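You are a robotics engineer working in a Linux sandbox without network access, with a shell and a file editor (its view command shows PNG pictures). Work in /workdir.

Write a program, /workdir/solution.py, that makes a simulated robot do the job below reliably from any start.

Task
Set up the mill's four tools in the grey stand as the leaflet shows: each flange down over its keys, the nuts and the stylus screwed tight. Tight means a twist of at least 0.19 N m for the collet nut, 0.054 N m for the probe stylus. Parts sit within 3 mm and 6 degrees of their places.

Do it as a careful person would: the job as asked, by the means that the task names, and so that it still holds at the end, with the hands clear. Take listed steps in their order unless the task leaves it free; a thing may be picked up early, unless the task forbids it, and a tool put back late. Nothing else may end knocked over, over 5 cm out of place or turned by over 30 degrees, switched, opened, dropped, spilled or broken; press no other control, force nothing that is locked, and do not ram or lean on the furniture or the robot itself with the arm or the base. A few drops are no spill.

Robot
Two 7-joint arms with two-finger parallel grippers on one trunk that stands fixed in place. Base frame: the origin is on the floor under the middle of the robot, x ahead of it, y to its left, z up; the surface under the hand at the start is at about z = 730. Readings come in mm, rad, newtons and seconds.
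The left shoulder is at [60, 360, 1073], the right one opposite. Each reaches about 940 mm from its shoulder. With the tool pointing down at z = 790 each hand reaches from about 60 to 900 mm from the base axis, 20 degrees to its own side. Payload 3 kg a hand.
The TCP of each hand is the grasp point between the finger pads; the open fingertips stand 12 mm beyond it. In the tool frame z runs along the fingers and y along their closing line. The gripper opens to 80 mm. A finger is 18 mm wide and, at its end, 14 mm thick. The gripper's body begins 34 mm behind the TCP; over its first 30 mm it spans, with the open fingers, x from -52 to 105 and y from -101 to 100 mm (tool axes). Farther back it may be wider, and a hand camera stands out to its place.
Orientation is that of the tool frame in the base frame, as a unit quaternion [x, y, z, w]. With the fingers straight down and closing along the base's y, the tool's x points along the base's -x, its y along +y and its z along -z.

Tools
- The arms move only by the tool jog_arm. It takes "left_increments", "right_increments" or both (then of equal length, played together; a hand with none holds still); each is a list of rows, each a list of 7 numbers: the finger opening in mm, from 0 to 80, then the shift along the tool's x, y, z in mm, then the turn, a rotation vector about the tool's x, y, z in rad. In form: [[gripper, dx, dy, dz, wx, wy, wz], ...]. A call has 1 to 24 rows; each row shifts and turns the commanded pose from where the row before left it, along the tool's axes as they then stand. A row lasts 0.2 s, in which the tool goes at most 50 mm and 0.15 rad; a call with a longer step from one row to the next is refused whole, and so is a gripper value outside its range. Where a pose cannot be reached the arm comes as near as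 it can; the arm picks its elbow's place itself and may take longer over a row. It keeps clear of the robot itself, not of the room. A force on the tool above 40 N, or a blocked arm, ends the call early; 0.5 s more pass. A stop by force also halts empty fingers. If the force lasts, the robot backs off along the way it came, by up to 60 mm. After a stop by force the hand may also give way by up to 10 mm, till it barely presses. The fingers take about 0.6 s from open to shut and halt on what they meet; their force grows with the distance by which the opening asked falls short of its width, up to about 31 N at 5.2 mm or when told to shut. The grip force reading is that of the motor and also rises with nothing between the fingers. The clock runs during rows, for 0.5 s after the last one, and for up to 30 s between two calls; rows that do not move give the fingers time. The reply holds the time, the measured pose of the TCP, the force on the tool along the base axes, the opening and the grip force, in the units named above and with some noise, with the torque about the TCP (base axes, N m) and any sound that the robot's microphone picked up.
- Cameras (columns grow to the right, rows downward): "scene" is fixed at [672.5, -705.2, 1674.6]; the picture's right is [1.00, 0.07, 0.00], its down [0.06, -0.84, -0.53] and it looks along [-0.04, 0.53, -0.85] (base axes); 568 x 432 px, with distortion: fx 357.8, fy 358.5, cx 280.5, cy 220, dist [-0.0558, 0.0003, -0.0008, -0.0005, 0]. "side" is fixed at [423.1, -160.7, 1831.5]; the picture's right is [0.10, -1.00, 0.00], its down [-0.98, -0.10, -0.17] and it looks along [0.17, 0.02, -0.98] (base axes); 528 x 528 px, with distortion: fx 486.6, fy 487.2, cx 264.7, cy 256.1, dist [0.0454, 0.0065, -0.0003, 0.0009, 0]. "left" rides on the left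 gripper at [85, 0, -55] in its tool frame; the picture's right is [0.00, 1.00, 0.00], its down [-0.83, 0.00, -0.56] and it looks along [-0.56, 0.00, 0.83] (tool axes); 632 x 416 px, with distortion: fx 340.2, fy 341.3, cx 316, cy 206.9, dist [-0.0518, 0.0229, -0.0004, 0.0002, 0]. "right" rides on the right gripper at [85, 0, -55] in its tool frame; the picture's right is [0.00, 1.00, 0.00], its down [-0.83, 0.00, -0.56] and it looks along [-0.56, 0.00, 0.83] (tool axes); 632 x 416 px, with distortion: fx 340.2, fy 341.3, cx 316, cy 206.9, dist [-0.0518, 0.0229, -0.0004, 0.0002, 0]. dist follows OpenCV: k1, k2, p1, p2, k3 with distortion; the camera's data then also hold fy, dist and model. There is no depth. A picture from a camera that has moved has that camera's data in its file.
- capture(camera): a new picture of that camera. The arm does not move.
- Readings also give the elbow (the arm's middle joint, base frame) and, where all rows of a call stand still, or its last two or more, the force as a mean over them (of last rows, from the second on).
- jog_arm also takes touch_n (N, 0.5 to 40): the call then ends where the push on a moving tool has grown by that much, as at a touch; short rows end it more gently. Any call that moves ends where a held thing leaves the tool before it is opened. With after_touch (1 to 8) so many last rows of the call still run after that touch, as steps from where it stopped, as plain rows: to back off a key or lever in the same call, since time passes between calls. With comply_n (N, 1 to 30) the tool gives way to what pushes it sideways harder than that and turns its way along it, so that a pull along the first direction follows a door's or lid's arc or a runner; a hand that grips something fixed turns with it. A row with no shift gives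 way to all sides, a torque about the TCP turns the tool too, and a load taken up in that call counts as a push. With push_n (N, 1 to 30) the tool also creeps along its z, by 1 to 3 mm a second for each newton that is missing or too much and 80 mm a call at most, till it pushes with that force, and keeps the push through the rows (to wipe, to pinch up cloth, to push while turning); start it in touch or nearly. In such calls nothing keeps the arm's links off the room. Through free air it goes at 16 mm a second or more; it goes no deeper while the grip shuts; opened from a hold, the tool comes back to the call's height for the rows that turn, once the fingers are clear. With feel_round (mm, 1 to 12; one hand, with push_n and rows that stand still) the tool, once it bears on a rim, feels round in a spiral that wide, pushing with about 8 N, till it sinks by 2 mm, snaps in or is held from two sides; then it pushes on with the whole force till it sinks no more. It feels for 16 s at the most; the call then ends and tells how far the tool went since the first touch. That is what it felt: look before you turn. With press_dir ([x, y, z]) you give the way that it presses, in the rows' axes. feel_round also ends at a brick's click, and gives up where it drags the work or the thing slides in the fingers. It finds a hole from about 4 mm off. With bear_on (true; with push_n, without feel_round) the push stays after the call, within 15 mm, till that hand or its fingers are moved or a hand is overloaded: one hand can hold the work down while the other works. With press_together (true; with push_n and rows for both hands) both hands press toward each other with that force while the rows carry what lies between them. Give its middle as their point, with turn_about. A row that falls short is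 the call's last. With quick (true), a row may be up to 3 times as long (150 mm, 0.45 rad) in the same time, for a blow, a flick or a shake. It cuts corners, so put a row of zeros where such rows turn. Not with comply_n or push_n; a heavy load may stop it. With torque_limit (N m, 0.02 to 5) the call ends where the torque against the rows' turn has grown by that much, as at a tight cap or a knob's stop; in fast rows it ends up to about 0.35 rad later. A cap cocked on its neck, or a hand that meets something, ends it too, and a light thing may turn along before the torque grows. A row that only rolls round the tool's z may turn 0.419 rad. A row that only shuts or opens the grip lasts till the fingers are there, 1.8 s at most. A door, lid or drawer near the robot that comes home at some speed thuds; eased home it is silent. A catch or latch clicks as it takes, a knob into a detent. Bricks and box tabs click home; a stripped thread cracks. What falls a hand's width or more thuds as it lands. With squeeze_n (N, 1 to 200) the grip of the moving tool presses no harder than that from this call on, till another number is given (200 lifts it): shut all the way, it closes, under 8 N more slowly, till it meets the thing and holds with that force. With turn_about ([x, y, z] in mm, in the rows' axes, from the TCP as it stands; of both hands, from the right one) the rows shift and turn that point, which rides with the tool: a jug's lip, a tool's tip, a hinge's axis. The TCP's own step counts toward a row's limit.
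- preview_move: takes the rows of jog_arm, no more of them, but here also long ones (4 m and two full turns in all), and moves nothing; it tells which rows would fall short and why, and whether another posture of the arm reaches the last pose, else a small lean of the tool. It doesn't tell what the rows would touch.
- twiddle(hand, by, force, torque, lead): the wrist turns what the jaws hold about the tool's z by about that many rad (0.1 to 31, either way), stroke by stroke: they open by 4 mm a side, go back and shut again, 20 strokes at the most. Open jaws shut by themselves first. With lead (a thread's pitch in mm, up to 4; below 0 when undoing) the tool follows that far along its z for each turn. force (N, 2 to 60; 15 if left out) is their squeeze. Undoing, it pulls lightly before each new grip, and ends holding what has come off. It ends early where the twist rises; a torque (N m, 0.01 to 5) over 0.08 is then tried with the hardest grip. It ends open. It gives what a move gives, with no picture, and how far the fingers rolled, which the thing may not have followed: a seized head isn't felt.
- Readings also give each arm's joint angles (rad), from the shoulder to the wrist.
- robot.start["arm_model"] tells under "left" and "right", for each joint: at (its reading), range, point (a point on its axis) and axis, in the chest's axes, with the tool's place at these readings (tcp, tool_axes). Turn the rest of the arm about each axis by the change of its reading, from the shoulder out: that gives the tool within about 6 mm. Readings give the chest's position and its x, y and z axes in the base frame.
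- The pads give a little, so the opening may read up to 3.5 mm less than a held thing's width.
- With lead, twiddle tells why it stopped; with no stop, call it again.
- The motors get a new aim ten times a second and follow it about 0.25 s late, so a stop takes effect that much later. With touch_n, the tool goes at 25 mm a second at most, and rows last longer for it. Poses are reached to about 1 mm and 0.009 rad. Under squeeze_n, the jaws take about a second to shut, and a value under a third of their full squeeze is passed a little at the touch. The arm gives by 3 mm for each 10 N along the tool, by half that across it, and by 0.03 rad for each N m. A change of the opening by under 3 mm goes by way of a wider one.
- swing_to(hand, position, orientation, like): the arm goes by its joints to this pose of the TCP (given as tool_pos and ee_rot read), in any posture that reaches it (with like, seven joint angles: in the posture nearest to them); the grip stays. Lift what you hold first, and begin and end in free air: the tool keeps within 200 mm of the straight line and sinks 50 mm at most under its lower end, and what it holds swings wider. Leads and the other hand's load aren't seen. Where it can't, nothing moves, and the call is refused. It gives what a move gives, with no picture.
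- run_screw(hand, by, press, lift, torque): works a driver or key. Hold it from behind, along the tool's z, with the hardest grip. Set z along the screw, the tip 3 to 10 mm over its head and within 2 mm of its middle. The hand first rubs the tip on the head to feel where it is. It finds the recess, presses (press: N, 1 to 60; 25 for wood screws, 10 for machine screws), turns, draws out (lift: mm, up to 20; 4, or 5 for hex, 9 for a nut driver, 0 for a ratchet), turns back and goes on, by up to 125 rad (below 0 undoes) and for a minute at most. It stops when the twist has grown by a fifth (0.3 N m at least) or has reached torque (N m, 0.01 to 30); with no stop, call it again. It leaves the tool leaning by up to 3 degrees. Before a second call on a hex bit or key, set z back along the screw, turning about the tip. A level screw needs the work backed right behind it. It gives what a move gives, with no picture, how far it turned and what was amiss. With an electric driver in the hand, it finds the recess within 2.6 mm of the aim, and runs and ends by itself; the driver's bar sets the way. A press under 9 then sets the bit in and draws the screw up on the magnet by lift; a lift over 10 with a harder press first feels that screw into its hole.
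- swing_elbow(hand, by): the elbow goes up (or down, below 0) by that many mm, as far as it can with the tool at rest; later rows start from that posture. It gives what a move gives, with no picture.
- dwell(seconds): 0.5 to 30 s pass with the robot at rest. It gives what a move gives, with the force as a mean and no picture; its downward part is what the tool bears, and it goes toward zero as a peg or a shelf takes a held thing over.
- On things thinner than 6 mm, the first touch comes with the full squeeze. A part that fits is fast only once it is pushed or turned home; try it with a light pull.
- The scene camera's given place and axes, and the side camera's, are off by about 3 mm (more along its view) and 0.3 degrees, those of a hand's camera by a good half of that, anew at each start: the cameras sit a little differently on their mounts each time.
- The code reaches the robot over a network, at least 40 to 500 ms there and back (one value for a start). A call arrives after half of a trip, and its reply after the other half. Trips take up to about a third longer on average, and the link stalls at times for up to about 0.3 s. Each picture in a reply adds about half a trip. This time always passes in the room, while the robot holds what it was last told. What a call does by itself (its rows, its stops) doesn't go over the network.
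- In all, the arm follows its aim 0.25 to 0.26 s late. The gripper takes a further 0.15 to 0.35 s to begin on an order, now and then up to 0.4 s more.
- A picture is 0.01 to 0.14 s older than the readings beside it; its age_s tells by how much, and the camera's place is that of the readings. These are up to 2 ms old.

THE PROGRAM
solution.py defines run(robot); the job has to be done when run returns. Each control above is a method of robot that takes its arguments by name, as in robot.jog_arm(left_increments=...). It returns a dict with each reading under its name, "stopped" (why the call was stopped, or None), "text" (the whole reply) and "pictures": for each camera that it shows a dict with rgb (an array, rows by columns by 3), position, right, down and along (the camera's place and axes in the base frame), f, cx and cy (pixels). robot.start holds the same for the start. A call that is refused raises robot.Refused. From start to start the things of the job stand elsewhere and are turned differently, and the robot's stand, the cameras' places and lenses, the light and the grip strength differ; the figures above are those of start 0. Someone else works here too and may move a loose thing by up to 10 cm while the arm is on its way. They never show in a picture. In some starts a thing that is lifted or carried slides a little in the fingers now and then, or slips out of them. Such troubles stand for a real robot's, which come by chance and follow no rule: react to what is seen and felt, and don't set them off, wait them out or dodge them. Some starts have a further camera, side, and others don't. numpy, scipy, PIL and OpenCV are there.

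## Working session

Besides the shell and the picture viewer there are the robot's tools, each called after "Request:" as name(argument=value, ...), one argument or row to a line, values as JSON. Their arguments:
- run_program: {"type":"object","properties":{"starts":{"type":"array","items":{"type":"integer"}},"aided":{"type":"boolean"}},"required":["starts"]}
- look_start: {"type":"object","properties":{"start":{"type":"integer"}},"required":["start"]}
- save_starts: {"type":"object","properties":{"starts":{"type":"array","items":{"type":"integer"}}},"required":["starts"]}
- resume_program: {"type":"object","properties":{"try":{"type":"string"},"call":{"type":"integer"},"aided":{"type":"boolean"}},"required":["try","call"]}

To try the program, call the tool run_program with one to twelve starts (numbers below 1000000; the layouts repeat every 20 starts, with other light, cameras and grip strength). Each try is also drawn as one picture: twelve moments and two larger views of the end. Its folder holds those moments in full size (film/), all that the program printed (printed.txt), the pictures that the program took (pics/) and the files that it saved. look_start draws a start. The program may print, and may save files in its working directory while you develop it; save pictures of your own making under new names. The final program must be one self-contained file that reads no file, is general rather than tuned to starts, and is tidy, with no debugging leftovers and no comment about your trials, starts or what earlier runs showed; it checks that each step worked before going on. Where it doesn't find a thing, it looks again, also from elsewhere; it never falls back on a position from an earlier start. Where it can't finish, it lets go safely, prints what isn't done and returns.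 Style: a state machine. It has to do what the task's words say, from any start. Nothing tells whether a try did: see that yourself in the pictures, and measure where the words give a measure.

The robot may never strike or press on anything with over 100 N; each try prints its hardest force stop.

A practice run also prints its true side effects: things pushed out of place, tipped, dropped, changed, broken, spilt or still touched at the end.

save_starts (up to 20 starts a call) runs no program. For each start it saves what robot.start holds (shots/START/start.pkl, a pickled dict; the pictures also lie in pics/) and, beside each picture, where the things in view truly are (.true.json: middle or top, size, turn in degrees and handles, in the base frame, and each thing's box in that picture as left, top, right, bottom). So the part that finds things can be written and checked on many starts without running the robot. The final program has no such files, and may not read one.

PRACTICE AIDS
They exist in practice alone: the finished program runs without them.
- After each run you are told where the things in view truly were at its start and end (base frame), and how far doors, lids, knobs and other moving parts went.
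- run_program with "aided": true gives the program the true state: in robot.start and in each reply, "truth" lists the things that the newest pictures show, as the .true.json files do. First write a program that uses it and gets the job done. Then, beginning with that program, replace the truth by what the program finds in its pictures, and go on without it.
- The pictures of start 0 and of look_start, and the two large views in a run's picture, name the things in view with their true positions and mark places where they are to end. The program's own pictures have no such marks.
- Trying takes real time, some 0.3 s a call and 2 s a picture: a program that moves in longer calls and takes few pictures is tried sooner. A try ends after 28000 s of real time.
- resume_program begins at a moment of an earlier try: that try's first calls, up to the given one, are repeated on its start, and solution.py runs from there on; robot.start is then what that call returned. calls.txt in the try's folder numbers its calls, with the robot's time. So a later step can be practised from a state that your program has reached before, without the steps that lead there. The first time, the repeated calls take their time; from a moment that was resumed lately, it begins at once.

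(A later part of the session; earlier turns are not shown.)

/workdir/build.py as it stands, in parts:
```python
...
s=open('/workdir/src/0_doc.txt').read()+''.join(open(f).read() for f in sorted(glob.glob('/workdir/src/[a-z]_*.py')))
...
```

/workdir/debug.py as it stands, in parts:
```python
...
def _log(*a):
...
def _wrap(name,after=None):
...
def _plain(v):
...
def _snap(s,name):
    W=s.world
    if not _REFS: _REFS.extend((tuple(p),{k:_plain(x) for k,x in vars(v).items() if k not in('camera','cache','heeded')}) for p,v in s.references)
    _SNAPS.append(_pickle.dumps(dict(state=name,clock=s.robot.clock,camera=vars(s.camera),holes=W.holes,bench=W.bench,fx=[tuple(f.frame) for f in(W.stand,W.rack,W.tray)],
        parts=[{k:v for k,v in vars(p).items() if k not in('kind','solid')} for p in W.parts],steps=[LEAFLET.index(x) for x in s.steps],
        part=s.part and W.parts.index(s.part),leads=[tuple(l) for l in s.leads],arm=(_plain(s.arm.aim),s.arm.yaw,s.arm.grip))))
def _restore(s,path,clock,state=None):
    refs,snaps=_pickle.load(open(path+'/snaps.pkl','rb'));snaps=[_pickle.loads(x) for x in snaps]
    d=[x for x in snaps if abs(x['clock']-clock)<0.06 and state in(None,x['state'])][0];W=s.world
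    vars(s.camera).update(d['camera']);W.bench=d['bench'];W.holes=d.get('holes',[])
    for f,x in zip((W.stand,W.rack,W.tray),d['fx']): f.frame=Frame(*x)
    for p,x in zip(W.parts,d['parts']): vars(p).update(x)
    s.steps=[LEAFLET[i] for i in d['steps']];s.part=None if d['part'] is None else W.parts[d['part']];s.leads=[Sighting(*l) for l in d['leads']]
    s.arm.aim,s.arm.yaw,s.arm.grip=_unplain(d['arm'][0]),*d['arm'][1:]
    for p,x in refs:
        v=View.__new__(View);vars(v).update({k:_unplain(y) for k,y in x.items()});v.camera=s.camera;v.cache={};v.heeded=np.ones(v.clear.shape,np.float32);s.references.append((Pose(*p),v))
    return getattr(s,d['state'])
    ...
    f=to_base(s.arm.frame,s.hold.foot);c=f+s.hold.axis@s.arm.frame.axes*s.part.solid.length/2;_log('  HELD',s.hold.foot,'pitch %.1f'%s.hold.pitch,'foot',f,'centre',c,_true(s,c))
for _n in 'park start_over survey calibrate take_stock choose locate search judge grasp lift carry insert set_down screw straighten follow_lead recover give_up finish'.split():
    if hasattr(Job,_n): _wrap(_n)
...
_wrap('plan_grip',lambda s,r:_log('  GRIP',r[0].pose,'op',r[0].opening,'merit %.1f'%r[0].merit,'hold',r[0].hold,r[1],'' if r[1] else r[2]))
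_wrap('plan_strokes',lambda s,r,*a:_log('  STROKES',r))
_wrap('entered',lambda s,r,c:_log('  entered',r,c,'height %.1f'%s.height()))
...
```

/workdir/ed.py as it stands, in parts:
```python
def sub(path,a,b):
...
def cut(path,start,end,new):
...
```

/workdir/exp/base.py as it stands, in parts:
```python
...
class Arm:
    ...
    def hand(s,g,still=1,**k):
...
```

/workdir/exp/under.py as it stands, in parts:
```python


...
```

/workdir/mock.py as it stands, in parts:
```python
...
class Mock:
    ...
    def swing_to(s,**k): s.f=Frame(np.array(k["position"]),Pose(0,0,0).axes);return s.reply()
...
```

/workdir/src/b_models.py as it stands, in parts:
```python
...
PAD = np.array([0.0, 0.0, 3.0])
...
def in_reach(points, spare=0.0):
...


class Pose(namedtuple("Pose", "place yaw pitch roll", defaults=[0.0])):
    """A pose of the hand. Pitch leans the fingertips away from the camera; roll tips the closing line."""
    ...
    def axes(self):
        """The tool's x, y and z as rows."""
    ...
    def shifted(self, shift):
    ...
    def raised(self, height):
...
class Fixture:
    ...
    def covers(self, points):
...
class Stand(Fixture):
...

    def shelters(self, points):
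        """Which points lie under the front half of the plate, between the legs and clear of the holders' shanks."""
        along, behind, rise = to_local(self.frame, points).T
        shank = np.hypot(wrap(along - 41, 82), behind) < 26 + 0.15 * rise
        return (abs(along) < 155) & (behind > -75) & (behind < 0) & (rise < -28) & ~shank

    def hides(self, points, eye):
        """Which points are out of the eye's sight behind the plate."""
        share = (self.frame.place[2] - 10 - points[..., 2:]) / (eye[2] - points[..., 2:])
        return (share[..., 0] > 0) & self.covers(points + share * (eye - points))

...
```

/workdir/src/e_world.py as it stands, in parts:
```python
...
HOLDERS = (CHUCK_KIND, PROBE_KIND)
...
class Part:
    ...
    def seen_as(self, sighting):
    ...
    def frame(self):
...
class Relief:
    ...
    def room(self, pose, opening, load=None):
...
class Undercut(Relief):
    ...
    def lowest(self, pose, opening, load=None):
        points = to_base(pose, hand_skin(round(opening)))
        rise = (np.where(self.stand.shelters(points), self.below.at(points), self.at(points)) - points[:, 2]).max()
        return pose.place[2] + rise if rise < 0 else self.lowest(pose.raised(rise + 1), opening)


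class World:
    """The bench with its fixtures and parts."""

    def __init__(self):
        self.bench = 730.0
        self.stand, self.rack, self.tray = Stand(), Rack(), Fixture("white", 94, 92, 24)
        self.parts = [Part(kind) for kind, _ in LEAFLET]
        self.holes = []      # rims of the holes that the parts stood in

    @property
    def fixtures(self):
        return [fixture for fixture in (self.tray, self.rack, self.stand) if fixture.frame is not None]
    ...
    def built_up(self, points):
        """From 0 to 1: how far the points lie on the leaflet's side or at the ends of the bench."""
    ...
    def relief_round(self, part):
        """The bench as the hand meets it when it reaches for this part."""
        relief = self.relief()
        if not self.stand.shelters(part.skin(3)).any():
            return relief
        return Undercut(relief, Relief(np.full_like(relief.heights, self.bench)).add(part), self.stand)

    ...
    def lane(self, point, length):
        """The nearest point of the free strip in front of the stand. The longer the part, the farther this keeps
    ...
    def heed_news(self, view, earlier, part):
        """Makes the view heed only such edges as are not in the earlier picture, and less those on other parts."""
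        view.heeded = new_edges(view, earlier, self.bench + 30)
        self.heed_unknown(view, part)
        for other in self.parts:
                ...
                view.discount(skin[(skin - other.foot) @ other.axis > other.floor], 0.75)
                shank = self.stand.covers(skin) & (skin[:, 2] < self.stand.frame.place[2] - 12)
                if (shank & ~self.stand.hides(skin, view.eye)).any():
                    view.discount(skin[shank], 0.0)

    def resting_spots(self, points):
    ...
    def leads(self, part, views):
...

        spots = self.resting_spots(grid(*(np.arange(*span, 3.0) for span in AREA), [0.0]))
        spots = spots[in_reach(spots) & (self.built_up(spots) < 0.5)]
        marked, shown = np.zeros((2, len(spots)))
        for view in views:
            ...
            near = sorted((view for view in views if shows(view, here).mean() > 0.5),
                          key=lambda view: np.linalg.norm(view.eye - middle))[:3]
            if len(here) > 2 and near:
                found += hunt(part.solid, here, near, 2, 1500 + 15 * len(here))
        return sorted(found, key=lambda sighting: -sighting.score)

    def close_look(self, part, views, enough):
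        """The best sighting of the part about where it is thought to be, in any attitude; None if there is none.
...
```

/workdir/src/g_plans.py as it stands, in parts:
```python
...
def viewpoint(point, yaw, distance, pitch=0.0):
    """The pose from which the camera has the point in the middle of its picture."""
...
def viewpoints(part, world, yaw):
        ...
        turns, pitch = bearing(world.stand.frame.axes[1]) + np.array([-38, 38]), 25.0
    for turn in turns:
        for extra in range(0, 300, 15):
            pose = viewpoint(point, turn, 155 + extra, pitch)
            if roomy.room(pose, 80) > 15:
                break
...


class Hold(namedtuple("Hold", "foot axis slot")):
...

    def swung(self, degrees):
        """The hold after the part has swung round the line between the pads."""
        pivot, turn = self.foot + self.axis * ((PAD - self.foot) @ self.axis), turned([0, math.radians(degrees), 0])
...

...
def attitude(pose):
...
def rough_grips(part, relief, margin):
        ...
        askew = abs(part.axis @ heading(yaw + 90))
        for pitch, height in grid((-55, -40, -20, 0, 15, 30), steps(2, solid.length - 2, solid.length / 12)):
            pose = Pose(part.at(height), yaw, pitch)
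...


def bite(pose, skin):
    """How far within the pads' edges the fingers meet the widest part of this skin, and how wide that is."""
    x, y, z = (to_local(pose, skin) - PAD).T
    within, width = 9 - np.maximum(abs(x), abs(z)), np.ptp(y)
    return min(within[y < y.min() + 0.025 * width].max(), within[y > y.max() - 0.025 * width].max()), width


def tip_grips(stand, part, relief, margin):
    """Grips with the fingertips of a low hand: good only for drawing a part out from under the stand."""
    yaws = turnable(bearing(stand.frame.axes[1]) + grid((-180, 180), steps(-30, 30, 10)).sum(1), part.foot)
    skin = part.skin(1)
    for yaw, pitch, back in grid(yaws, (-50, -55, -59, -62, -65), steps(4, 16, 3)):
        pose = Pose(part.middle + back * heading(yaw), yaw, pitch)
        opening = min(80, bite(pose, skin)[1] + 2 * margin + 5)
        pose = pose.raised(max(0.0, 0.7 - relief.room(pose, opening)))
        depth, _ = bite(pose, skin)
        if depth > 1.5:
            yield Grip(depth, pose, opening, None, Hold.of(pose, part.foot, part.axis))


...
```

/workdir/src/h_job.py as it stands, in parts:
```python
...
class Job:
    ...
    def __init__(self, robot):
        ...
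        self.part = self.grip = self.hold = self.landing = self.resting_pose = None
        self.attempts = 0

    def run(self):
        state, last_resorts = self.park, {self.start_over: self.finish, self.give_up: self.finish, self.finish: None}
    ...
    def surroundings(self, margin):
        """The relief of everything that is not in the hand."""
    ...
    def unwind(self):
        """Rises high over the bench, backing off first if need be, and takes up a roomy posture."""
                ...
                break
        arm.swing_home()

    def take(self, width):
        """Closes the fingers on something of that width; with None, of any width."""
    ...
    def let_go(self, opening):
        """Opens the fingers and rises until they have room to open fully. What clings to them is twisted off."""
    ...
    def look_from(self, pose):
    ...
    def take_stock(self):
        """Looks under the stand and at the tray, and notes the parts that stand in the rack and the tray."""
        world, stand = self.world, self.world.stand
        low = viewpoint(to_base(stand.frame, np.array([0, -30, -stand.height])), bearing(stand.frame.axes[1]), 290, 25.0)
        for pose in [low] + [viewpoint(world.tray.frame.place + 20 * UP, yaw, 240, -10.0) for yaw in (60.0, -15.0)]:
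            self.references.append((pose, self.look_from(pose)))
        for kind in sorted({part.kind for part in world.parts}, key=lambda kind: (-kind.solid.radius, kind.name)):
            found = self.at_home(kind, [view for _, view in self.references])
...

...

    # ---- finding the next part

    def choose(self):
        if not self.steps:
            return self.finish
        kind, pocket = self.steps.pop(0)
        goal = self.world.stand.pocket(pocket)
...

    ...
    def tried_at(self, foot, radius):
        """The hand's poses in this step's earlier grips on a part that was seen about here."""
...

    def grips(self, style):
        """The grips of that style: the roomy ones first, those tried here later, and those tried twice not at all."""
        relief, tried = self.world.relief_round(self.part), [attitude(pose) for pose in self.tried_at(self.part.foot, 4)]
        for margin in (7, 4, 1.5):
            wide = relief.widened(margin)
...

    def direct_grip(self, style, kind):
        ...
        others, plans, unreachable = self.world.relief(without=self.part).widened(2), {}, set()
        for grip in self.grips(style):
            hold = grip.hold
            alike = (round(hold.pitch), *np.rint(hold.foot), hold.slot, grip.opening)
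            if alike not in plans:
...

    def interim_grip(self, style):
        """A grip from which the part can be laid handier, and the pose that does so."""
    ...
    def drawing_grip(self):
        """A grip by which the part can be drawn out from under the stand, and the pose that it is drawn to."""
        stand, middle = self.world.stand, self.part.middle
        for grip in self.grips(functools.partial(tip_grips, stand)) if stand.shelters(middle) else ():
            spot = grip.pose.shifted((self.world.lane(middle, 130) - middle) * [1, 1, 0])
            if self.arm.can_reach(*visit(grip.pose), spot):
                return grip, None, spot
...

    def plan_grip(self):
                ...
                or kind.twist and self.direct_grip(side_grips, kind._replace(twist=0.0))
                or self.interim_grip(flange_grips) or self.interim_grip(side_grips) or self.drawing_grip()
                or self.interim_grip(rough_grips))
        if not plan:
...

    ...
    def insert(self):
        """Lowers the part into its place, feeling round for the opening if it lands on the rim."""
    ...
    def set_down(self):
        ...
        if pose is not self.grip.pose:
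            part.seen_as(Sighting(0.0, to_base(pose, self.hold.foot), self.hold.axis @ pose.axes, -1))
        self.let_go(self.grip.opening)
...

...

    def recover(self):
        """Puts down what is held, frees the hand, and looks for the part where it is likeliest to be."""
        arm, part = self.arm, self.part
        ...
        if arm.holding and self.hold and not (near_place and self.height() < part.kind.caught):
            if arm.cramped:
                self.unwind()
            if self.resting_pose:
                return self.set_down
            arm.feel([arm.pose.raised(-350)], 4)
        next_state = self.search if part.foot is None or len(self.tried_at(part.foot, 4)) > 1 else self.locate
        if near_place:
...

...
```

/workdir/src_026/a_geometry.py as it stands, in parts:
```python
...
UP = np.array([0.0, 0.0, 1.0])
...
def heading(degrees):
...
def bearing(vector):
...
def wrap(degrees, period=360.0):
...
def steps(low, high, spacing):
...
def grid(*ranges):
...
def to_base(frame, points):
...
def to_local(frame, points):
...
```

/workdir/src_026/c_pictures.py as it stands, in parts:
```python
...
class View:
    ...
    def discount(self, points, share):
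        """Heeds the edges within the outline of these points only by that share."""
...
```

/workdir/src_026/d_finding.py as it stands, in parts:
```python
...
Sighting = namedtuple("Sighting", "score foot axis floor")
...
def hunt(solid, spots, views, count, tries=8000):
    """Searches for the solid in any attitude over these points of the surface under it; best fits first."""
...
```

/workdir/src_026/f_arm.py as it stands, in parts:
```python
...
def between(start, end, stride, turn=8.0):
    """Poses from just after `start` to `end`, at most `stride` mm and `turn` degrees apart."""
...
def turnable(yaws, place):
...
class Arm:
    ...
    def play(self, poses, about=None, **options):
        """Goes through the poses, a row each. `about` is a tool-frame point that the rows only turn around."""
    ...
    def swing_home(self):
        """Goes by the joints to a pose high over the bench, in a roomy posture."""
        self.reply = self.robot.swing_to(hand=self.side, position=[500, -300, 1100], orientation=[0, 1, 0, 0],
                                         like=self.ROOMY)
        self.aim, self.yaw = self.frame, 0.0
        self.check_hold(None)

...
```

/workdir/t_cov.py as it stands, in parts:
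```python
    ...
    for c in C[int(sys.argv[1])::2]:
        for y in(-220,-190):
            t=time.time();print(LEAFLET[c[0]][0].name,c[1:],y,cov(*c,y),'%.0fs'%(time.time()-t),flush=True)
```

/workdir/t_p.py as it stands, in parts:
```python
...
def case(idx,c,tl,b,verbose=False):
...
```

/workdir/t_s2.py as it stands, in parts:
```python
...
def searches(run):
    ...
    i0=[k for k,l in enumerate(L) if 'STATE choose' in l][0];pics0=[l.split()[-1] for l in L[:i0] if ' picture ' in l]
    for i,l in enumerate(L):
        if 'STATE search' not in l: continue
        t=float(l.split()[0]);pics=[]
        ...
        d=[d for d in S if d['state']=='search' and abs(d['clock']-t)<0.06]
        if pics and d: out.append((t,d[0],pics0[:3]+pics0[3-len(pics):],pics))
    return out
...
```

```bash
cd /workdir && cp -r src src_029 && cat ed.py && cat > /tmp/e1.py <<'EOF'
from ed import *
# 1. stand regions
sub('b_models.py','''    def shelters(self, points):
        """Which points lie under the front half of the plate, between the legs and clear of the holders' shanks."""
        along, behind, rise = to_local(self.frame, points).T
        shank = np.hypot(wrap(along - 41, 82), behind) < 26 + 0.15 * rise
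        return (abs(along) < 155) & (behind > -75) & (behind < 0) & (rise < -28) & ~shank
''','''    def shelters(self, points):
        """Which points lie between the legs, under the plate or just in front of it."""
        along, behind, rise = to_local(self.frame, points).T
        return (abs(along) < 155) & (behind > -75) & (behind < self.half[1]) & (rise < -28)

    def admits(self, points):
        """Which points are sheltered and can be reached from the front, past the holders' shanks."""
        along, behind, rise = to_local(self.frame, points).T
        return self.shelters(points) & (behind < 0) & (np.hypot(wrap(along - 41, 82), behind) > 26 + 0.15 * rise)
''')
sub('e_world.py','np.where(self.stand.shelters(points), self.below','np.where(self.stand.admits(points), self.below')
sub('e_world.py','if not self.stand.shelters(part.skin(3)).any():','if not self.stand.admits(part.skin(3)).any():')
# 2. no shank discount
sub('e_world.py','''                shank = self.stand.covers(skin) & (skin[:, 2] < self.stand.frame.place[2] - 12)
                if (shank & ~self.stand.hides(skin, view.eye)).any():
                    view.discount(skin[shank], 0.0)
''','')
# 3. leads
sub('e_world.py','''        spots = spots[in_reach(spots) & (self.built_up(spots) < 0.5)]
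''','''        on_bench = to_local(self.stand.frame, spots)[:, 1] > -self.FRONT
        spots = spots[on_bench & in_reach(spots) & (self.built_up(spots) < 0.5)]
''')
sub('e_world.py','''    """The bench with its fixtures and parts."""
''','''    """The bench with its fixtures and parts."""
    FRONT = 242.0      # from the middle of the stand to the bench's front edge
''')
sub('e_world.py','''                          key=lambda view: np.linalg.norm(view.eye - middle))[:3]
            if len(here) > 2 and near:
                found += hunt(part.solid, here, near, 2, 1500 + 15 * len(here))
''','''                          key=lambda view: np.linalg.norm(view.eye - middle))
            far_edge = middle + 35 * UP + 20 * self.stand.frame.axes[1]
            whole = [view for view in near if not self.stand.hides(far_edge, view.eye)]
            if len(here) > 2 and near:
                found += hunt(part.solid, here, (whole or near)[:3], 2, 1500 + 15 * len(here))
''')
# 4. viewpoints
sub('g_plans.py','''    for turn in turns:
        for extra in range(0, 300, 15):
            pose = viewpoint(point, turn, 155 + extra, pitch)
''','''    nearest = 155 + 1.2 * max(0.0, part.skin(3)[:, 2].max() - point[2] - 40)
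    for turn in turns:
        for extra in range(0, 300, 15):
            pose = viewpoint(point, turn, nearest + extra, pitch)
''')
# 5. tip grips
sub('g_plans.py','''    yaws = turnable(bearing(stand.frame.axes[1]) + grid((-180, 180), steps(-30, 30, 10)).sum(1), part.foot)
    skin = part.skin(1)
    for yaw, pitch, back in grid(yaws, (-50, -55, -59, -62, -65), steps(4, 16, 3)):
        pose = Pose(part.middle + back * heading(yaw), yaw, pitch)
''','''    inward, skin = bearing(stand.frame.axes[1]), part.skin(1)
    turns = np.r_[steps(-30, 30, 10), np.clip(wrap(bearing(part.axis) - inward, 180), -40, 40)]
    yaws = turnable(inward + grid((-180, 180), turns).sum(1), part.foot)
    for yaw, pitch, back in grid(yaws, (-50, -55, -59, -62, -65), steps(4, 16, 3)):
        overhang = max(0.0, ((skin - part.middle) @ heading(yaw)).max() - 21)
        pose = Pose(part.middle + (overhang + back) * heading(yaw), yaw, pitch)
''')
# 6. arm
sub('f_arm.py','''        """Goes by the joints to a pose high over the bench, in a roomy posture."""
        self.reply = self.robot.swing_to(hand=self.side, position=[500, -300, 1100], orientation=[0, 1, 0, 0],
                                         like=self.ROOMY)
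''','''        """Goes by the joints to a pose high over the bench, in a roomy posture, if there is a way."""
        try:
            self.reply = self.robot.swing_to(hand=self.side, position=[500, -300, 1100], orientation=[0, 1, 0, 0],
                                             like=self.ROOMY)
        except self.robot.Refused:
            return
''')
sub('h_job.py','''                break
        arm.swing_home()
''','''                break
        arm.play(between(arm.pose, Pose(arm.pose.place, arm.pose.yaw, 0.0), 30))
        arm.swing_home()
''')
# 7. low references
sub('h_job.py','''        """Looks under the stand and at the tray, and notes the parts that stand in the rack and the tray."""
        world, stand = self.world, self.world.stand
        low = viewpoint(to_base(stand.frame, np.array([0, -30, -stand.height])), bearing(stand.frame.axes[1]), 290, 25.0)
        for pose in [low] + [viewpoint(world.tray.frame.place + 20 * UP, yaw, 240, -10.0) for yaw in (60.0, -15.0)]:
            self.references.append((pose, self.look_from(pose)))
''','''        """Looks closely at the tray, and notes the parts that stand in it and in the rack."""
        world = self.world
        for yaw in (60.0, -15.0):
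            pose = viewpoint(world.tray.frame.place + 20 * UP, yaw, 240, -10.0)
            self.references.append((pose, self.look_from(pose)))
''')
sub('h_job.py','''    # ---- finding the next part

    def choose(self):
        if not self.steps:
            return self.finish
''','''    def look_under(self):
        """With the holders in place, notes how it looks under the stand, where a small part may come to lie."""
        stand, self.looked_under = self.world.stand, True
        for turn in (22, -22):
            middle = to_base(stand.frame, np.array([0, -30, -stand.height]))
            pose = viewpoint(middle, bearing(stand.frame.axes[1]) + turn, 290, 25.0)
            self.references.insert(0, (pose, self.look_from(pose)))
        return self.choose

    # ---- finding the next part

    def choose(self):
        if not self.steps:
            return self.finish
        if self.steps[0][0] not in HOLDERS and not self.looked_under:
            return self.look_under
''')
sub('h_job.py','''        self.attempts = 0

''','''        self.attempts, self.looked_under = 0, False

''')
# 8. grips
sub('h_job.py','''    def grips(self, style):
        """The grips of that style: the roomy ones first, those tried here later, and those tried twice not at all."""
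        relief, tried = self.world.relief_round(self.part), [attitude(pose) for pose in self.tried_at(self.part.foot, 4)]
''','''    def grips(self, style, relief):
        """The grips of that style: the roomy ones first, those tried here later, and those tried twice not at all."""
        tried = [attitude(pose) for pose in self.tried_at(self.part.foot, 4)]
''')
sub('h_job.py','''        for grip in self.grips(style):
            hold = grip.hold
''','''        for grip in self.grips(style, self.world.relief()):
            hold = grip.hold
''')
sub('h_job.py','''        for grip in self.grips(style):
            if (attitude''','''        for grip in self.grips(style, self.world.relief_round(self.part)):
            if (attitude''')
sub('h_job.py','''        stand, middle = self.world.stand, self.part.middle
        for grip in self.grips(functools.partial(tip_grips, stand)) if stand.shelters(middle) else ():
            spot = grip.pose.shifted((self.world.lane(middle, 130) - middle) * [1, 1, 0])
''','''        world, middle = self.world, self.part.middle
        if self.part.kind in HOLDERS or not world.stand.shelters(middle):
            return None
        for grip in self.grips(functools.partial(tip_grips, world.stand), world.relief_round(self.part)):
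            spot = grip.pose.shifted((world.lane(middle, 130) - middle) * [1, 1, 0])
''')
sub('h_job.py','''                or self.interim_grip(flange_grips) or self.interim_grip(side_grips) or self.drawing_grip()
''','''                or self.drawing_grip() or self.interim_grip(flange_grips) or self.interim_grip(side_grips)
''')
EOF
python /tmp/e1.py 2>&1 || PYTHONPATH=$PYTHONPATH:/workdir python /tmp/e1.py; diff -r src src_029 | grep -c '^[<>]'; cat t_p.py | head -50; cat mock.py | head -70
```

```text
def sub(path,a,b):
    path='/workdir/src/'+path if not path.startswith('/') else path
    s=open(path).read(); assert s.count(a)==1,(path,a,s.count(a)); open(path,'w').write(s.replace(a,b))
def cut(path,start,end,new):
    path='/workdir/src/'+path
    s=open(path).read(); assert s.count(start)==1,(path,start,s.count(start)); i=s.index(start); j=s.index(end,i+len(start)) if end else len(s)
    open(path,'w').write(s[:i]+new+s[j:])
87
from mock import *
import re
def tidy(s): return re.sub(r'(\.\d)\d{3,}',r'\1',str(s).replace('np.float64','').replace('np.int64','').replace('array',''))
def case(idx,c,tl,b,verbose=False):
    M,J=make(verbose);W=J.world
    for k,(p,(kind,pk)) in enumerate(zip(W.parts,LEAFLET)):
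        if k<idx: p.pocket=pk;p.seen_as(Sighting(1,W.stand.pocket(pk)+kind.seat*UP,UP,kind.hidden-1));p.placed=True
    p=J.part=W.parts[idx];p.pocket=LEAFLET[idx][1];J.steps=[]
    ax=heading(b)*math.sin(math.radians(tl))+UP*math.cos(math.radians(tl))
    c=np.r_[c,0.];c=(W.surface(c) if not W.stand.covers(c) else np.r_[c[:2],730])+rest_height(p.solid,ax[None])[0]*UP
    p.seen_as(Sighting(1,c-ax*p.solid.length/2,ax,-1));out=[];t=time.time()
    for n in range(4):
        try: g,l,s=J.plan_grip()
        except Trouble as e: out.append('NONE');break
        out.append('%s y%.0f p%.0f r%.0f op%.0f'%('G' if g.width else 'rough',g.pose.yaw,g.pose.pitch,g.pose.roll,g.opening)+(' -> land y%.0f p%.0f %s s%.0f'%(l.yaw,g.hold.pitch,'turn' if l.turns else '',l.short) if l else ' -> lay %s y%.0f p%.0f'%(s.place.round(),s.yaw,s.pitch)))
        if l: break
        ax=g.hold.axis@s.axes;c=to_base(s,g.hold.foot)+ax*p.solid.length/2;ax=unit(ax*[1,1,0]);c[2]=730+rest_height(p.solid,ax[None])[0];p.seen_as(Sighting(1,c-ax*p.solid.length/2,ax,-1))
    return '%.0fs '%(time.time()-t)+' | '.join(out)
if __name__=='__main__':
    C=[(0,(549,-83),75,90),(1,(549,-200),75,-90),(3,(549,-83),75,180),(2,(560,-230),75,0),(2,(565,-230),0,0),(3,(580,-230),75,60),(4,(617,-66),0,0),(4,(588,-75),82,30),(5,(467,-406),82,100),(7,(603,-68),90,0),(7,(603,-68),90,180),(7,(542,-282),90,90),(8,(519,-221),90,-90),(9,(555,-269),90,80),(9,(510,-269),90,90),(9,(530,-269),90,10),(10,(449,-459),180,0),(12,(529,-245),180,0),(11,(549,-147),0,0),(12,(815,-225),180,0),(13,(540,-323),90,90),(13,(511,-339),90,-175),(12,(520,-200),90,0)]
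    for c in C[int(sys.argv[1])::2]: print(LEAFLET[c[0]][0].name,c[1:],case(*c),flush=True)
"""kinematic mock: shakes out logic errors, no pictures"""
import sys,time
from lab import *
def world(W):
    W.stand.frame=Frame(np.array([670,-189.8,824.]),frame_along(UP,heading(-90)));W.rack.frame=Frame(np.array([600,132,824.]),frame_along(UP,heading(90)));W.tray.frame=Frame(np.array([604,-512,754.]),frame_along(UP,heading(90)))
    xy=[(559,91),(559,173),(641,91),(641,173),(547,-512),(547,-570),(547,-454),(667,-446),(667,-490),(667,-534),(602,-449),(607,-512),(612,-576),(667,-578)]
    for p,q,s in zip(W.parts,xy,[55,115,150,105]+[None]*10):
        p.foot=np.r_[q,W.home(p.kind).frame.place[2]-p.kind.sink];p.floor=p.kind.sink-1;p.slot=s
class Mock:
    class Refused(Exception): pass
    def __init__(s,verbose=False):
        s.f=Frame(np.array([500,-247,1039.]),Pose(0,0,0).axes);s.op=80;s.clock=0;s.job=None;s.n=0;s.turn=0;s.v=verbose;s.start=s.reply()
    def reply(s,stop=None):
        r=dict(stopped=stop,text=stop or '',clock=s.clock)
        for h in('left','right'): r.update({h+'_tool_pos':s.f.place.copy(),h+'_ee_rot':Rotation.from_matrix(s.f.axes.T).as_quat(),h+'_opening':s.op,h+'_force':[0,0,0],h+'_ft_torque':[0,0,0.5*(s.turn>1500)]})
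        return r
    def jog_arm(s,right_increments,**k):
        J=s.job;s.n+=1;s.clock+=0.7;assert 1<=len(right_increments)<=24
        for r in right_increments:
            r=np.array(r,float);assert np.linalg.norm(r[1:4])<=50 and (np.linalg.norm(r[4:])<=0.15 or (not r[1:6].any() and abs(r[6])<=0.419)),r
            s.op=r[0] or (J.part.kind.width if sys._getframe(2).f_code.co_name=='take' and sys._getframe(3).f_code.co_name=='screw' else (J.grip.width or J.part.kind.width) if s.op>(J.grip.width or J.part.kind.width) else s.op)
            a=np.array(k.get('turn_about',[0,0,0]));A=turned(r[4:]).T@s.f.axes
            s.f=Frame(to_base(s.f,r[1:4]+a)-a@A,A);s.clock+=max(0.2,np.linalg.norm(r[1:4])/25*('touch_n' in k))
            if 'torque_limit' in k:
                s.turn+=math.degrees(np.linalg.norm(r[4:]))
                if s.turn>1500: return s.reply('torque grew')
            if 'touch_n' in k and J.hold and s.state=='insert':
                d=824+J.part.kind.touch-to_base(s.f,J.hold.foot)[2]
                if d>0: s.f=Frame(s.f.place+d*UP,s.f.axes);s.turn=0;return s.reply('as much as was asked')
        if s.v: print('     ',len(right_increments),s.f.place,k.keys())
        return s.reply()
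    def swing_to(s,**k): s.f=Frame(np.array(k["position"]),Pose(0,0,0).axes);return s.reply()
    def dwell(s,seconds): s.clock+=seconds;return s.reply()
    def preview_move(s,right_increments): assert len(right_increments)<=24;return s.reply()
def make(verbose=False):
    M=Mock(verbose);J=Job(M);M.job=J;world(J.world);J.arm.look=lambda c:None;J.check_hold=lambda *a:None
    def close_look(p,v,*a):
        return Sighting(1,p.foot,p.axis,p.floor)
    J.world.close_look=close_look;globals()['slot_bearing']=lambda f,v:55;import lab;lab.slot_bearing=lambda f,v:55
    return M,J
def go(M,J,show=True):
    st=J.choose
    while st:
        M.state=st.__name__;t=time.time();st=st()
        if show and M.state in('grasp','screw','set_down'): print('%5.0f %3d'%(M.clock,M.n),M.state,J.part.kind.name,J.grip.pose,J.grip.opening,J.landing,'%.1fs'%(time.time()-t),J.plan_strokes(J.part.kind.width+11)[0].pitch if M.state=='screw' else '',J.plan_strokes(J.part.kind.width+11)[1:] if M.state=='screw' else '')
if __name__=='__main__':
    M,J=make();t=time.time();go(M,J);print(M.clock,M.n,time.time()-t)
```

```bash
cd /workdir && cat > /tmp/e2.py <<'EOF'
from ed import *
sub('h_job.py','''            if arm.cramped:
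                self.unwind()
            if self.resting_pose:
''','''            if arm.cramped:
                if self.lay_here():
                    return self.locate
                self.unwind()
            if self.resting_pose:
''')
sub('h_job.py','''    def recover(self):
''','''    def lay_here(self):
        """Lays the held part straight down, if the bench is free there and the arm gets low enough. True if it did."""
        def gap():
            return to_base(arm.frame, self.load)[:, 2].min() - self.world.bench

        arm = self.arm
        if self.surroundings(8).room(arm.pose, arm.opening, self.load) > gap() - 10:
            arm.play(between(arm.pose, arm.pose.raised(-gap() - 1), 5), touch_n=4)
        if gap() > 12:
            return False
        self.part.seen_as(self.hold.sighting(arm.frame))
        self.let_go(self.grip.opening)
        self.unwind()
        return True

    def recover(self):
''')
sub('h_job.py','''part.seen_as(Sighting(0.0, to_base(pose, self.hold.foot), self.hold.axis @ pose.axes, -1))''','''part.seen_as(self.hold.sighting(pose))''')
sub('g_plans.py','''    def swung(self, degrees):
''','''    def sighting(self, hand):
        return Sighting(0.0, to_base(hand, self.foot), self.hold_axis_placeholder, -1)

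    def swung(self, degrees):
''')
sub('g_plans.py','self.hold_axis_placeholder','self.axis @ hand.axes')
EOF
python /tmp/e2.py 2>&1 || PYTHONPATH=$PYTHONPATH:/workdir python /tmp/e2.py; sed -i 's/J.arm.look=lambda c:None;/J.arm.look=lambda c:None;/' mock.py; python mock.py | tail -4 | cut -c1-200
sed -i 's/C=\[(11,0,0),.*/C=[(11,0,0),(11,180,0),(11,90,0),(11,90,90),(5,0,0),(5,82,0),(5,82,90),(5,82,45),(7,90,90),(7,90,10),(8,90,-20),(9,90,-17),(9,90,180),(13,90,90),(13,90,13),(13,90,170),(13,0,0),(13,90,50)]/; s/for y in(-220,-190)/for y in(-190,)/' t_cov.py; (python t_cov.py 0 > /tmp/c0.txt & python t_cov.py 1 > /tmp/c1.txt; wait); cat /tmp/c0.txt /tmp/c1.txt
```

```text
  900 483 screw nut Pose(place=array([ 610.93, -573.34,  774.06]), yaw=np.float64(112.0), pitch=np.float64(-35.0), roll=np.float64(0.0)) 59 Landing(yaw=np.float64(7.958621370071725), last_yaw=np.float
  920 492 grasp stylus Pose(place=array([ 667., -578.,  769.]), yaw=np.float64(20.0), pitch=np.float64(0.0), roll=np.float64(0.0)) 31 Landing(yaw=np.float64(20.424473325016635), last_yaw=np.float64(-9
 1022 539 screw stylus Pose(place=array([ 667., -578.,  769.]), yaw=np.float64(20.0), pitch=np.float64(0.0), roll=np.float64(0.0)) 31 Landing(yaw=np.float64(20.424473325016635), last_yaw=np.float64(-9
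1028.1000000000686 543 25.354336261749268
nut (0, 0) -190 600:y180 p-55 b8.9 op61 608:y180 p-55 b8.9 op61 616:y180 p-55 b8.9 op61 624:y180 p-55 b8.9 op61 632:y180 p-59 b8.8 op61 640:y180 p-59 b8.2 op61 648:y180 p-62 b5.5 op61 656:- 664:- 12s
nut (90, 0) -190 600:y180 p-59 b8.6 op61 608:y180 p-59 b8.6 op61 616:y180 p-59 b8.6 op61 624:y180 p-50 b8.7 op61 632:y180 p-50 b8.8 op61 640:y180 p-55 b8.6 op61 648:y180 p-62 b8.5 op61 656:- 664:- 10s
green collet (0, 0) -190 600:y180 p-65 b8.9 op44 608:y180 p-65 b8.9 op44 616:y180 p-65 b8.9 op44 624:y180 p-65 b8.9 op44 632:y180 p-65 b8.9 op44 640:y180 p-65 b8.9 op44 648:y180 p-62 b5.9 op44 656:- 664:- 10s
green collet (82, 90) -190 600:y200 p-55 b7.5 op58 608:y190 p-50 b7.0 op57 616:y190 p-50 b7.0 op57 624:y190 p-55 b6.7 op57 632:y190 p-55 b5.7 op57 640:y180 p-55 b1.6 op56 648:y180 p-55 b1.6 op45 656:- 664:- 10s
end mill (90, 90) -190 600:y180 p-50 b8.6 op80 608:y180 p-50 b8.6 op80 616:y180 p-50 b8.6 op80 624:y180 p-50 b8.5 op80 632:y180 p-55 b7.8 op80 640:y180 p-55 b5.5 op80 648:y180 p-59 b2.9 op80 656:- 664:- 17s
chamfer mill (90, -20) -190 600:y160 p-50 b4.7 op31 608:y160 p-50 b4.7 op31 616:y160 p-50 b4.7 op31 624:y160 p-50 b4.7 op31 632:- 640:- 648:- 656:- 664:- 16s
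drill (90, 180) -190 600:- 608:- 616:- 624:- 632:- 640:- 648:- 656:- 664:- 17s
stylus (90, 13) -190 600:y193 p-50 b5.5 op33 608:y193 p-50 b5.5 op33 616:y193 p-50 b5.4 op33 624:y193 p-50 b5.3 op33 632:y193 p-55 b2.9 op33 640:y193 p-55 b2.9 op27 648:- 656:- 664:- 13s
stylus (0, 0) -190 600:y180 p-50 b8.3 op33 608:y180 p-50 b8.3 op33 616:y180 p-50 b8.3 op33 624:y180 p-55 b8.0 op33 632:y180 p-55 b8.0 op33 640:y180 p-59 b6.2 op33 648:y180 p-62 b4.9 op33 656:y180 p-65 b3.8 op22 664:- 10s
nut (180, 0) -190 600:y180 p-50 b9.0 op61 608:y180 p-50 b9.0 op61 616:y180 p-50 b9.0 op61 624:y180 p-59 b8.7 op61 632:y180 p-55 b8.9 op61 640:y180 p-59 b8.7 op61 648:y180 p-62 b7.8 op61 656:- 664:- 13s
nut (90, 90) -190 600:y180 p-65 b8.2 op43 608:y180 p-65 b8.2 op43 616:y180 p-65 b8.2 op43 624:y180 p-65 b8.2 op43 632:y180 p-65 b8.2 op43 640:y180 p-50 b8.4 op43 648:y180 p-65 b8.2 op43 656:y180 p-65 b8.2 op37 664:- 8s
green collet (82, 0) -190 600:y180 p-50 b6.4 op44 608:y180 p-50 b6.4 op44 616:y180 p-50 b6.4 op44 624:y180 p-55 b4.4 op44 632:y180 p-59 b2.3 op44 640:y180 p-59 b2.3 op38 648:- 656:- 664:- 13s
green collet (82, 45) -190 600:y160 p-55 b6.9 op59 608:y170 p-50 b6.9 op58 616:y170 p-50 b6.9 op58 624:y170 p-55 b5.9 op58 632:y170 p-55 b1.7 op58 640:y170 p-55 b1.5 op47 648:- 656:- 664:- 12s
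end mill (90, 10) -190 600:y190 p-50 b6.6 op35 608:y190 p-50 b6.6 op35 616:y190 p-50 b6.6 op35 624:y190 p-50 b6.6 op35 632:y190 p-50 b6.6 op35 640:y190 p-55 b4.0 op24 648:y190 p-50 b3.1 op29 656:y190 p-55 b2.7 op29 664:- 12s
drill (90, -17) -190 600:y163 p-50 b2.7 op27 608:y163 p-50 b2.7 op27 616:y163 p-50 b2.7 op27 624:y163 p-50 b2.7 op27 632:y163 p-50 b2.7 op27 640:- 648:- 656:- 664:- 14s
stylus (90, 90) -190 600:y180 p-50 b5.1 op68 608:y180 p-50 b5.1 op68 616:y180 p-50 b5.1 op68 624:y180 p-55 b2.8 op68 632:y180 p-55 b2.6 op62 640:- 648:- 656:- 664:- 11s
stylus (90, 170) -190 600:- 608:- 616:- 624:- 632:- 640:- 648:- 656:- 664:- 19s
stylus (90, 50) -190 600:- 608:- 616:- 624:- 632:- 640:- 648:- 656:- 664:- 17s
```

```bash
cd /workdir && cat > /tmp/e3.py <<'EOF'
from ed import *
cut('g_plans.py','def bite(pose, skin):','def tip_grips','''def bite(pose, skin):
    """How far within the pads' edges the fingers meet the widest of the skin that lies near them."""
    x, y, z = (to_local(pose, skin) - PAD).T
    within = 9 - np.maximum(abs(x), abs(z))
    within, y = within[within > -3], y[within > -3]
    if not len(y) or np.ptp(y) < 7:
        return 0.0
    slack = 0.02 * np.ptp(y) + 0.1
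    return min(within[y < y.min() + slack].max(), within[y > y.max() - slack].max())


''')
sub('g_plans.py','''        opening = min(80, bite(pose, skin)[1] + 2 * margin + 5)
        pose = pose.raised(max(0.0, 0.7 - relief.room(pose, opening)))
        depth, _ = bite(pose, skin)
        if depth > 1.5:
''','''        opening = min(80, np.ptp(skin @ pose.axes[1]) + 2 * margin + 5)
        pose = pose.raised(max(0.0, 0.7 - relief.room(pose, opening)))
        if (depth := bite(pose, skin)) > 1.5:
''')
EOF
PYTHONPATH=$PYTHONPATH:/workdir python /tmp/e3.py;  (python t_cov.py 0 > /tmp/c0.txt & python t_cov.py 1 > /tmp/c1.txt; wait); cat /tmp/c0.txt /tmp/c1.txt | sed 's/ op[0-9]*//g'
```

```text
nut (0, 0) -190 600:y180 p-55 b8.9 608:y180 p-55 b8.9 616:y180 p-55 b8.9 624:y180 p-55 b8.9 632:y180 p-59 b8.8 640:y180 p-59 b8.2 648:y180 p-62 b5.5 656:- 664:- 10s
nut (90, 0) -190 600:y180 p-59 b8.6 608:y180 p-59 b8.6 616:y180 p-59 b8.6 624:y180 p-50 b8.7 632:y180 p-50 b8.8 640:y180 p-55 b8.6 648:y180 p-62 b8.5 656:- 664:- 9s
green collet (0, 0) -190 600:y180 p-65 b8.9 608:y180 p-65 b8.9 616:y180 p-65 b8.9 624:y180 p-65 b8.9 632:y180 p-65 b8.9 640:y180 p-65 b8.9 648:y180 p-62 b5.9 656:- 664:- 9s
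green collet (82, 90) -190 600:y200 p-55 b6.7 608:y190 p-50 b6.7 616:y190 p-50 b6.7 624:y190 p-55 b6.7 632:y190 p-55 b5.7 640:y180 p-59 b3.8 648:y180 p-62 b2.0 656:- 664:- 8s
end mill (90, 90) -190 600:y180 p-50 b8.6 608:y180 p-50 b8.6 616:y180 p-50 b8.6 624:y180 p-50 b8.5 632:y180 p-55 b7.8 640:y180 p-55 b5.5 648:y180 p-59 b2.9 656:- 664:- 17s
chamfer mill (90, -20) -190 600:y160 p-50 b4.7 608:y160 p-50 b4.7 616:y160 p-50 b4.7 624:y160 p-50 b4.7 632:- 640:- 648:- 656:- 664:- 15s
drill (90, 180) -190 600:y180 p-50 b2.5 608:y180 p-50 b2.5 616:y180 p-50 b2.5 624:y180 p-50 b2.5 632:y180 p-50 b2.5 640:y180 p-50 b2.4 648:y180 p-50 b2.4 656:- 664:- 11s
stylus (90, 13) -190 600:y193 p-50 b5.5 608:y193 p-50 b5.5 616:y193 p-50 b5.4 624:y193 p-50 b5.3 632:y193 p-55 b2.9 640:y190 p-55 b2.0 648:- 656:- 664:- 11s
stylus (0, 0) -190 600:y180 p-50 b8.3 608:y180 p-50 b8.3 616:y180 p-50 b8.3 624:y180 p-55 b8.0 632:y180 p-55 b8.0 640:y180 p-59 b6.2 648:y180 p-62 b4.9 656:y180 p-65 b3.8 664:- 10s
nut (180, 0) -190 600:y180 p-50 b9.0 608:y180 p-50 b9.0 616:y180 p-50 b9.0 624:y180 p-59 b8.7 632:y180 p-55 b8.9 640:y180 p-59 b8.7 648:y180 p-62 b6.9 656:- 664:- 9s
nut (90, 90) -190 600:y180 p-65 b8.2 608:y180 p-65 b8.2 616:y180 p-65 b8.2 624:y180 p-65 b8.2 632:y180 p-65 b8.2 640:y180 p-50 b8.4 648:y180 p-65 b8.2 656:y180 p-65 b8.2 664:- 8s
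green collet (82, 0) -190 600:y180 p-50 b6.4 608:y180 p-50 b6.4 616:y180 p-50 b6.4 624:y180 p-55 b4.4 632:y180 p-59 b2.3 640:y180 p-59 b2.3 648:- 656:- 664:- 12s
green collet (82, 45) -190 600:y170 p-50 b6.9 608:y170 p-50 b6.9 616:y170 p-50 b6.9 624:y170 p-55 b5.6 632:y170 p-55 b1.7 640:y170 p-55 b1.5 648:- 656:- 664:- 11s
end mill (90, 10) -190 600:y190 p-50 b6.6 608:y190 p-50 b6.6 616:y190 p-50 b6.6 624:y190 p-50 b6.6 632:y190 p-50 b6.6 640:y190 p-55 b4.0 648:y190 p-50 b3.1 656:y190 p-55 b2.7 664:- 12s
drill (90, -17) -190 600:y163 p-50 b3.0 608:y163 p-50 b3.0 616:y163 p-50 b3.0 624:y163 p-50 b3.0 632:y163 p-50 b3.0 640:- 648:- 656:- 664:- 13s
stylus (90, 90) -190 600:y180 p-50 b5.1 608:y180 p-50 b5.1 616:y180 p-50 b5.1 624:y180 p-55 b2.8 632:y180 p-55 b2.6 640:- 648:- 656:- 664:- 11s
stylus (90, 170) -190 600:- 608:- 616:- 624:- 632:- 640:- 648:- 656:- 664:- 20s
stylus (90, 50) -190 600:y200 p-50 b3.5 608:y170 p-55 b2.0 616:y170 p-55 b2.0 624:y170 p-55 b2.0 632:y170 p-55 b2.0 640:y170 p-55 b1.8 648:- 656:- 664:- 9s
```

```bash
cd /workdir && cat > /tmp/e4.py <<'EOF'
from ed import *
sub('g_plans.py','grid((-55, -40, -20, 0, 15, 30), steps(2,','grid((-55, -48, -40, -20, 0, 15, 30), steps(2,')
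D='/workdir/debug.py'
sub(D,"    if not _REFS: _REFS.extend((tuple(p),{k:_plain(x) for k,x in vars(v).items() if k not in('camera','cache','heeded')}) for p,v in s.references)","    if len(_REFS)!=len(s.references): _REFS[:]=[(tuple(p),{k:_plain(x) for k,x in vars(v).items() if k not in('camera','cache','heeded')}) for p,v in s.references]")
sub(D,"dict(state=name,clock","dict(nrefs=len(s.references),under=s.looked_under,state=name,clock")
sub(D,"    for p,x in refs:","    s.looked_under=d.get('under',True)\n    for p,x in refs[-d.get('nrefs',0):]:")
sub(D,"take_stock choose locate","take_stock look_under choose locate")
sub(D,"_wrap('plan_strokes'","_wrap('lay_here',lambda s,r:_log('  LAID',r))\n_wrap('plan_strokes'")
sub('/workdir/t_s2.py',"        if pics and d: out.append((t,d[0],pics0[:3]+pics0[3-len(pics):],pics))","        if pics and d: out.append((t,d[0],low+pics0[:3]+pics0[-2:] if len(pics)==7 else pics0[:3]+pics0[3-len(pics):],pics))")
sub('/workdir/t_s2.py',"    for i,l in enumerate(L):\n        if 'STATE search' not in l","    low=[[m.split()[-1] for m in L[k:k+8] if ' picture ' in m][:2][::-1] for k,l in enumerate(L) if 'STATE look_under' in l];low=low[0] if low else []\n    for i,l in enumerate(L):\n        if 'STATE search' not in l")
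EOF
PYTHONPATH=$PYTHONPATH:/workdir python /tmp/e4.py; python - <<'EOF'
from t_p import *
for c in [(9,(654,-184),90,-17),(9,(627,-273),90,80),(13,(612,-265),90,170)]: print(c,case(*c),flush=True)
EOF
python build.py debug.py exp/under.py
```

```text
(9, (654, -184), 90, -17) 23s rough y173 p-55 r0 op80 -> lay [ 483. -312.  748.] y179 p-55 | G y-1 p-15 r0 op25 -> land y15 p75  s0
(9, (627, -273), 90, 80) 36s rough y180 p-55 r0 op80 -> lay [ 514. -313.  748.] y179 p-55 | G y-1 p-15 r0 op25 -> land y15 p75  s0
(13, (612, -265), 90, 170) 5s G y178 p-55 r0 op31 -> lay [ 517. -313.  749.] y179 p-55 | G y179 p-50 r0 op31 -> land y104 p40 turn s0
2230 lines
```

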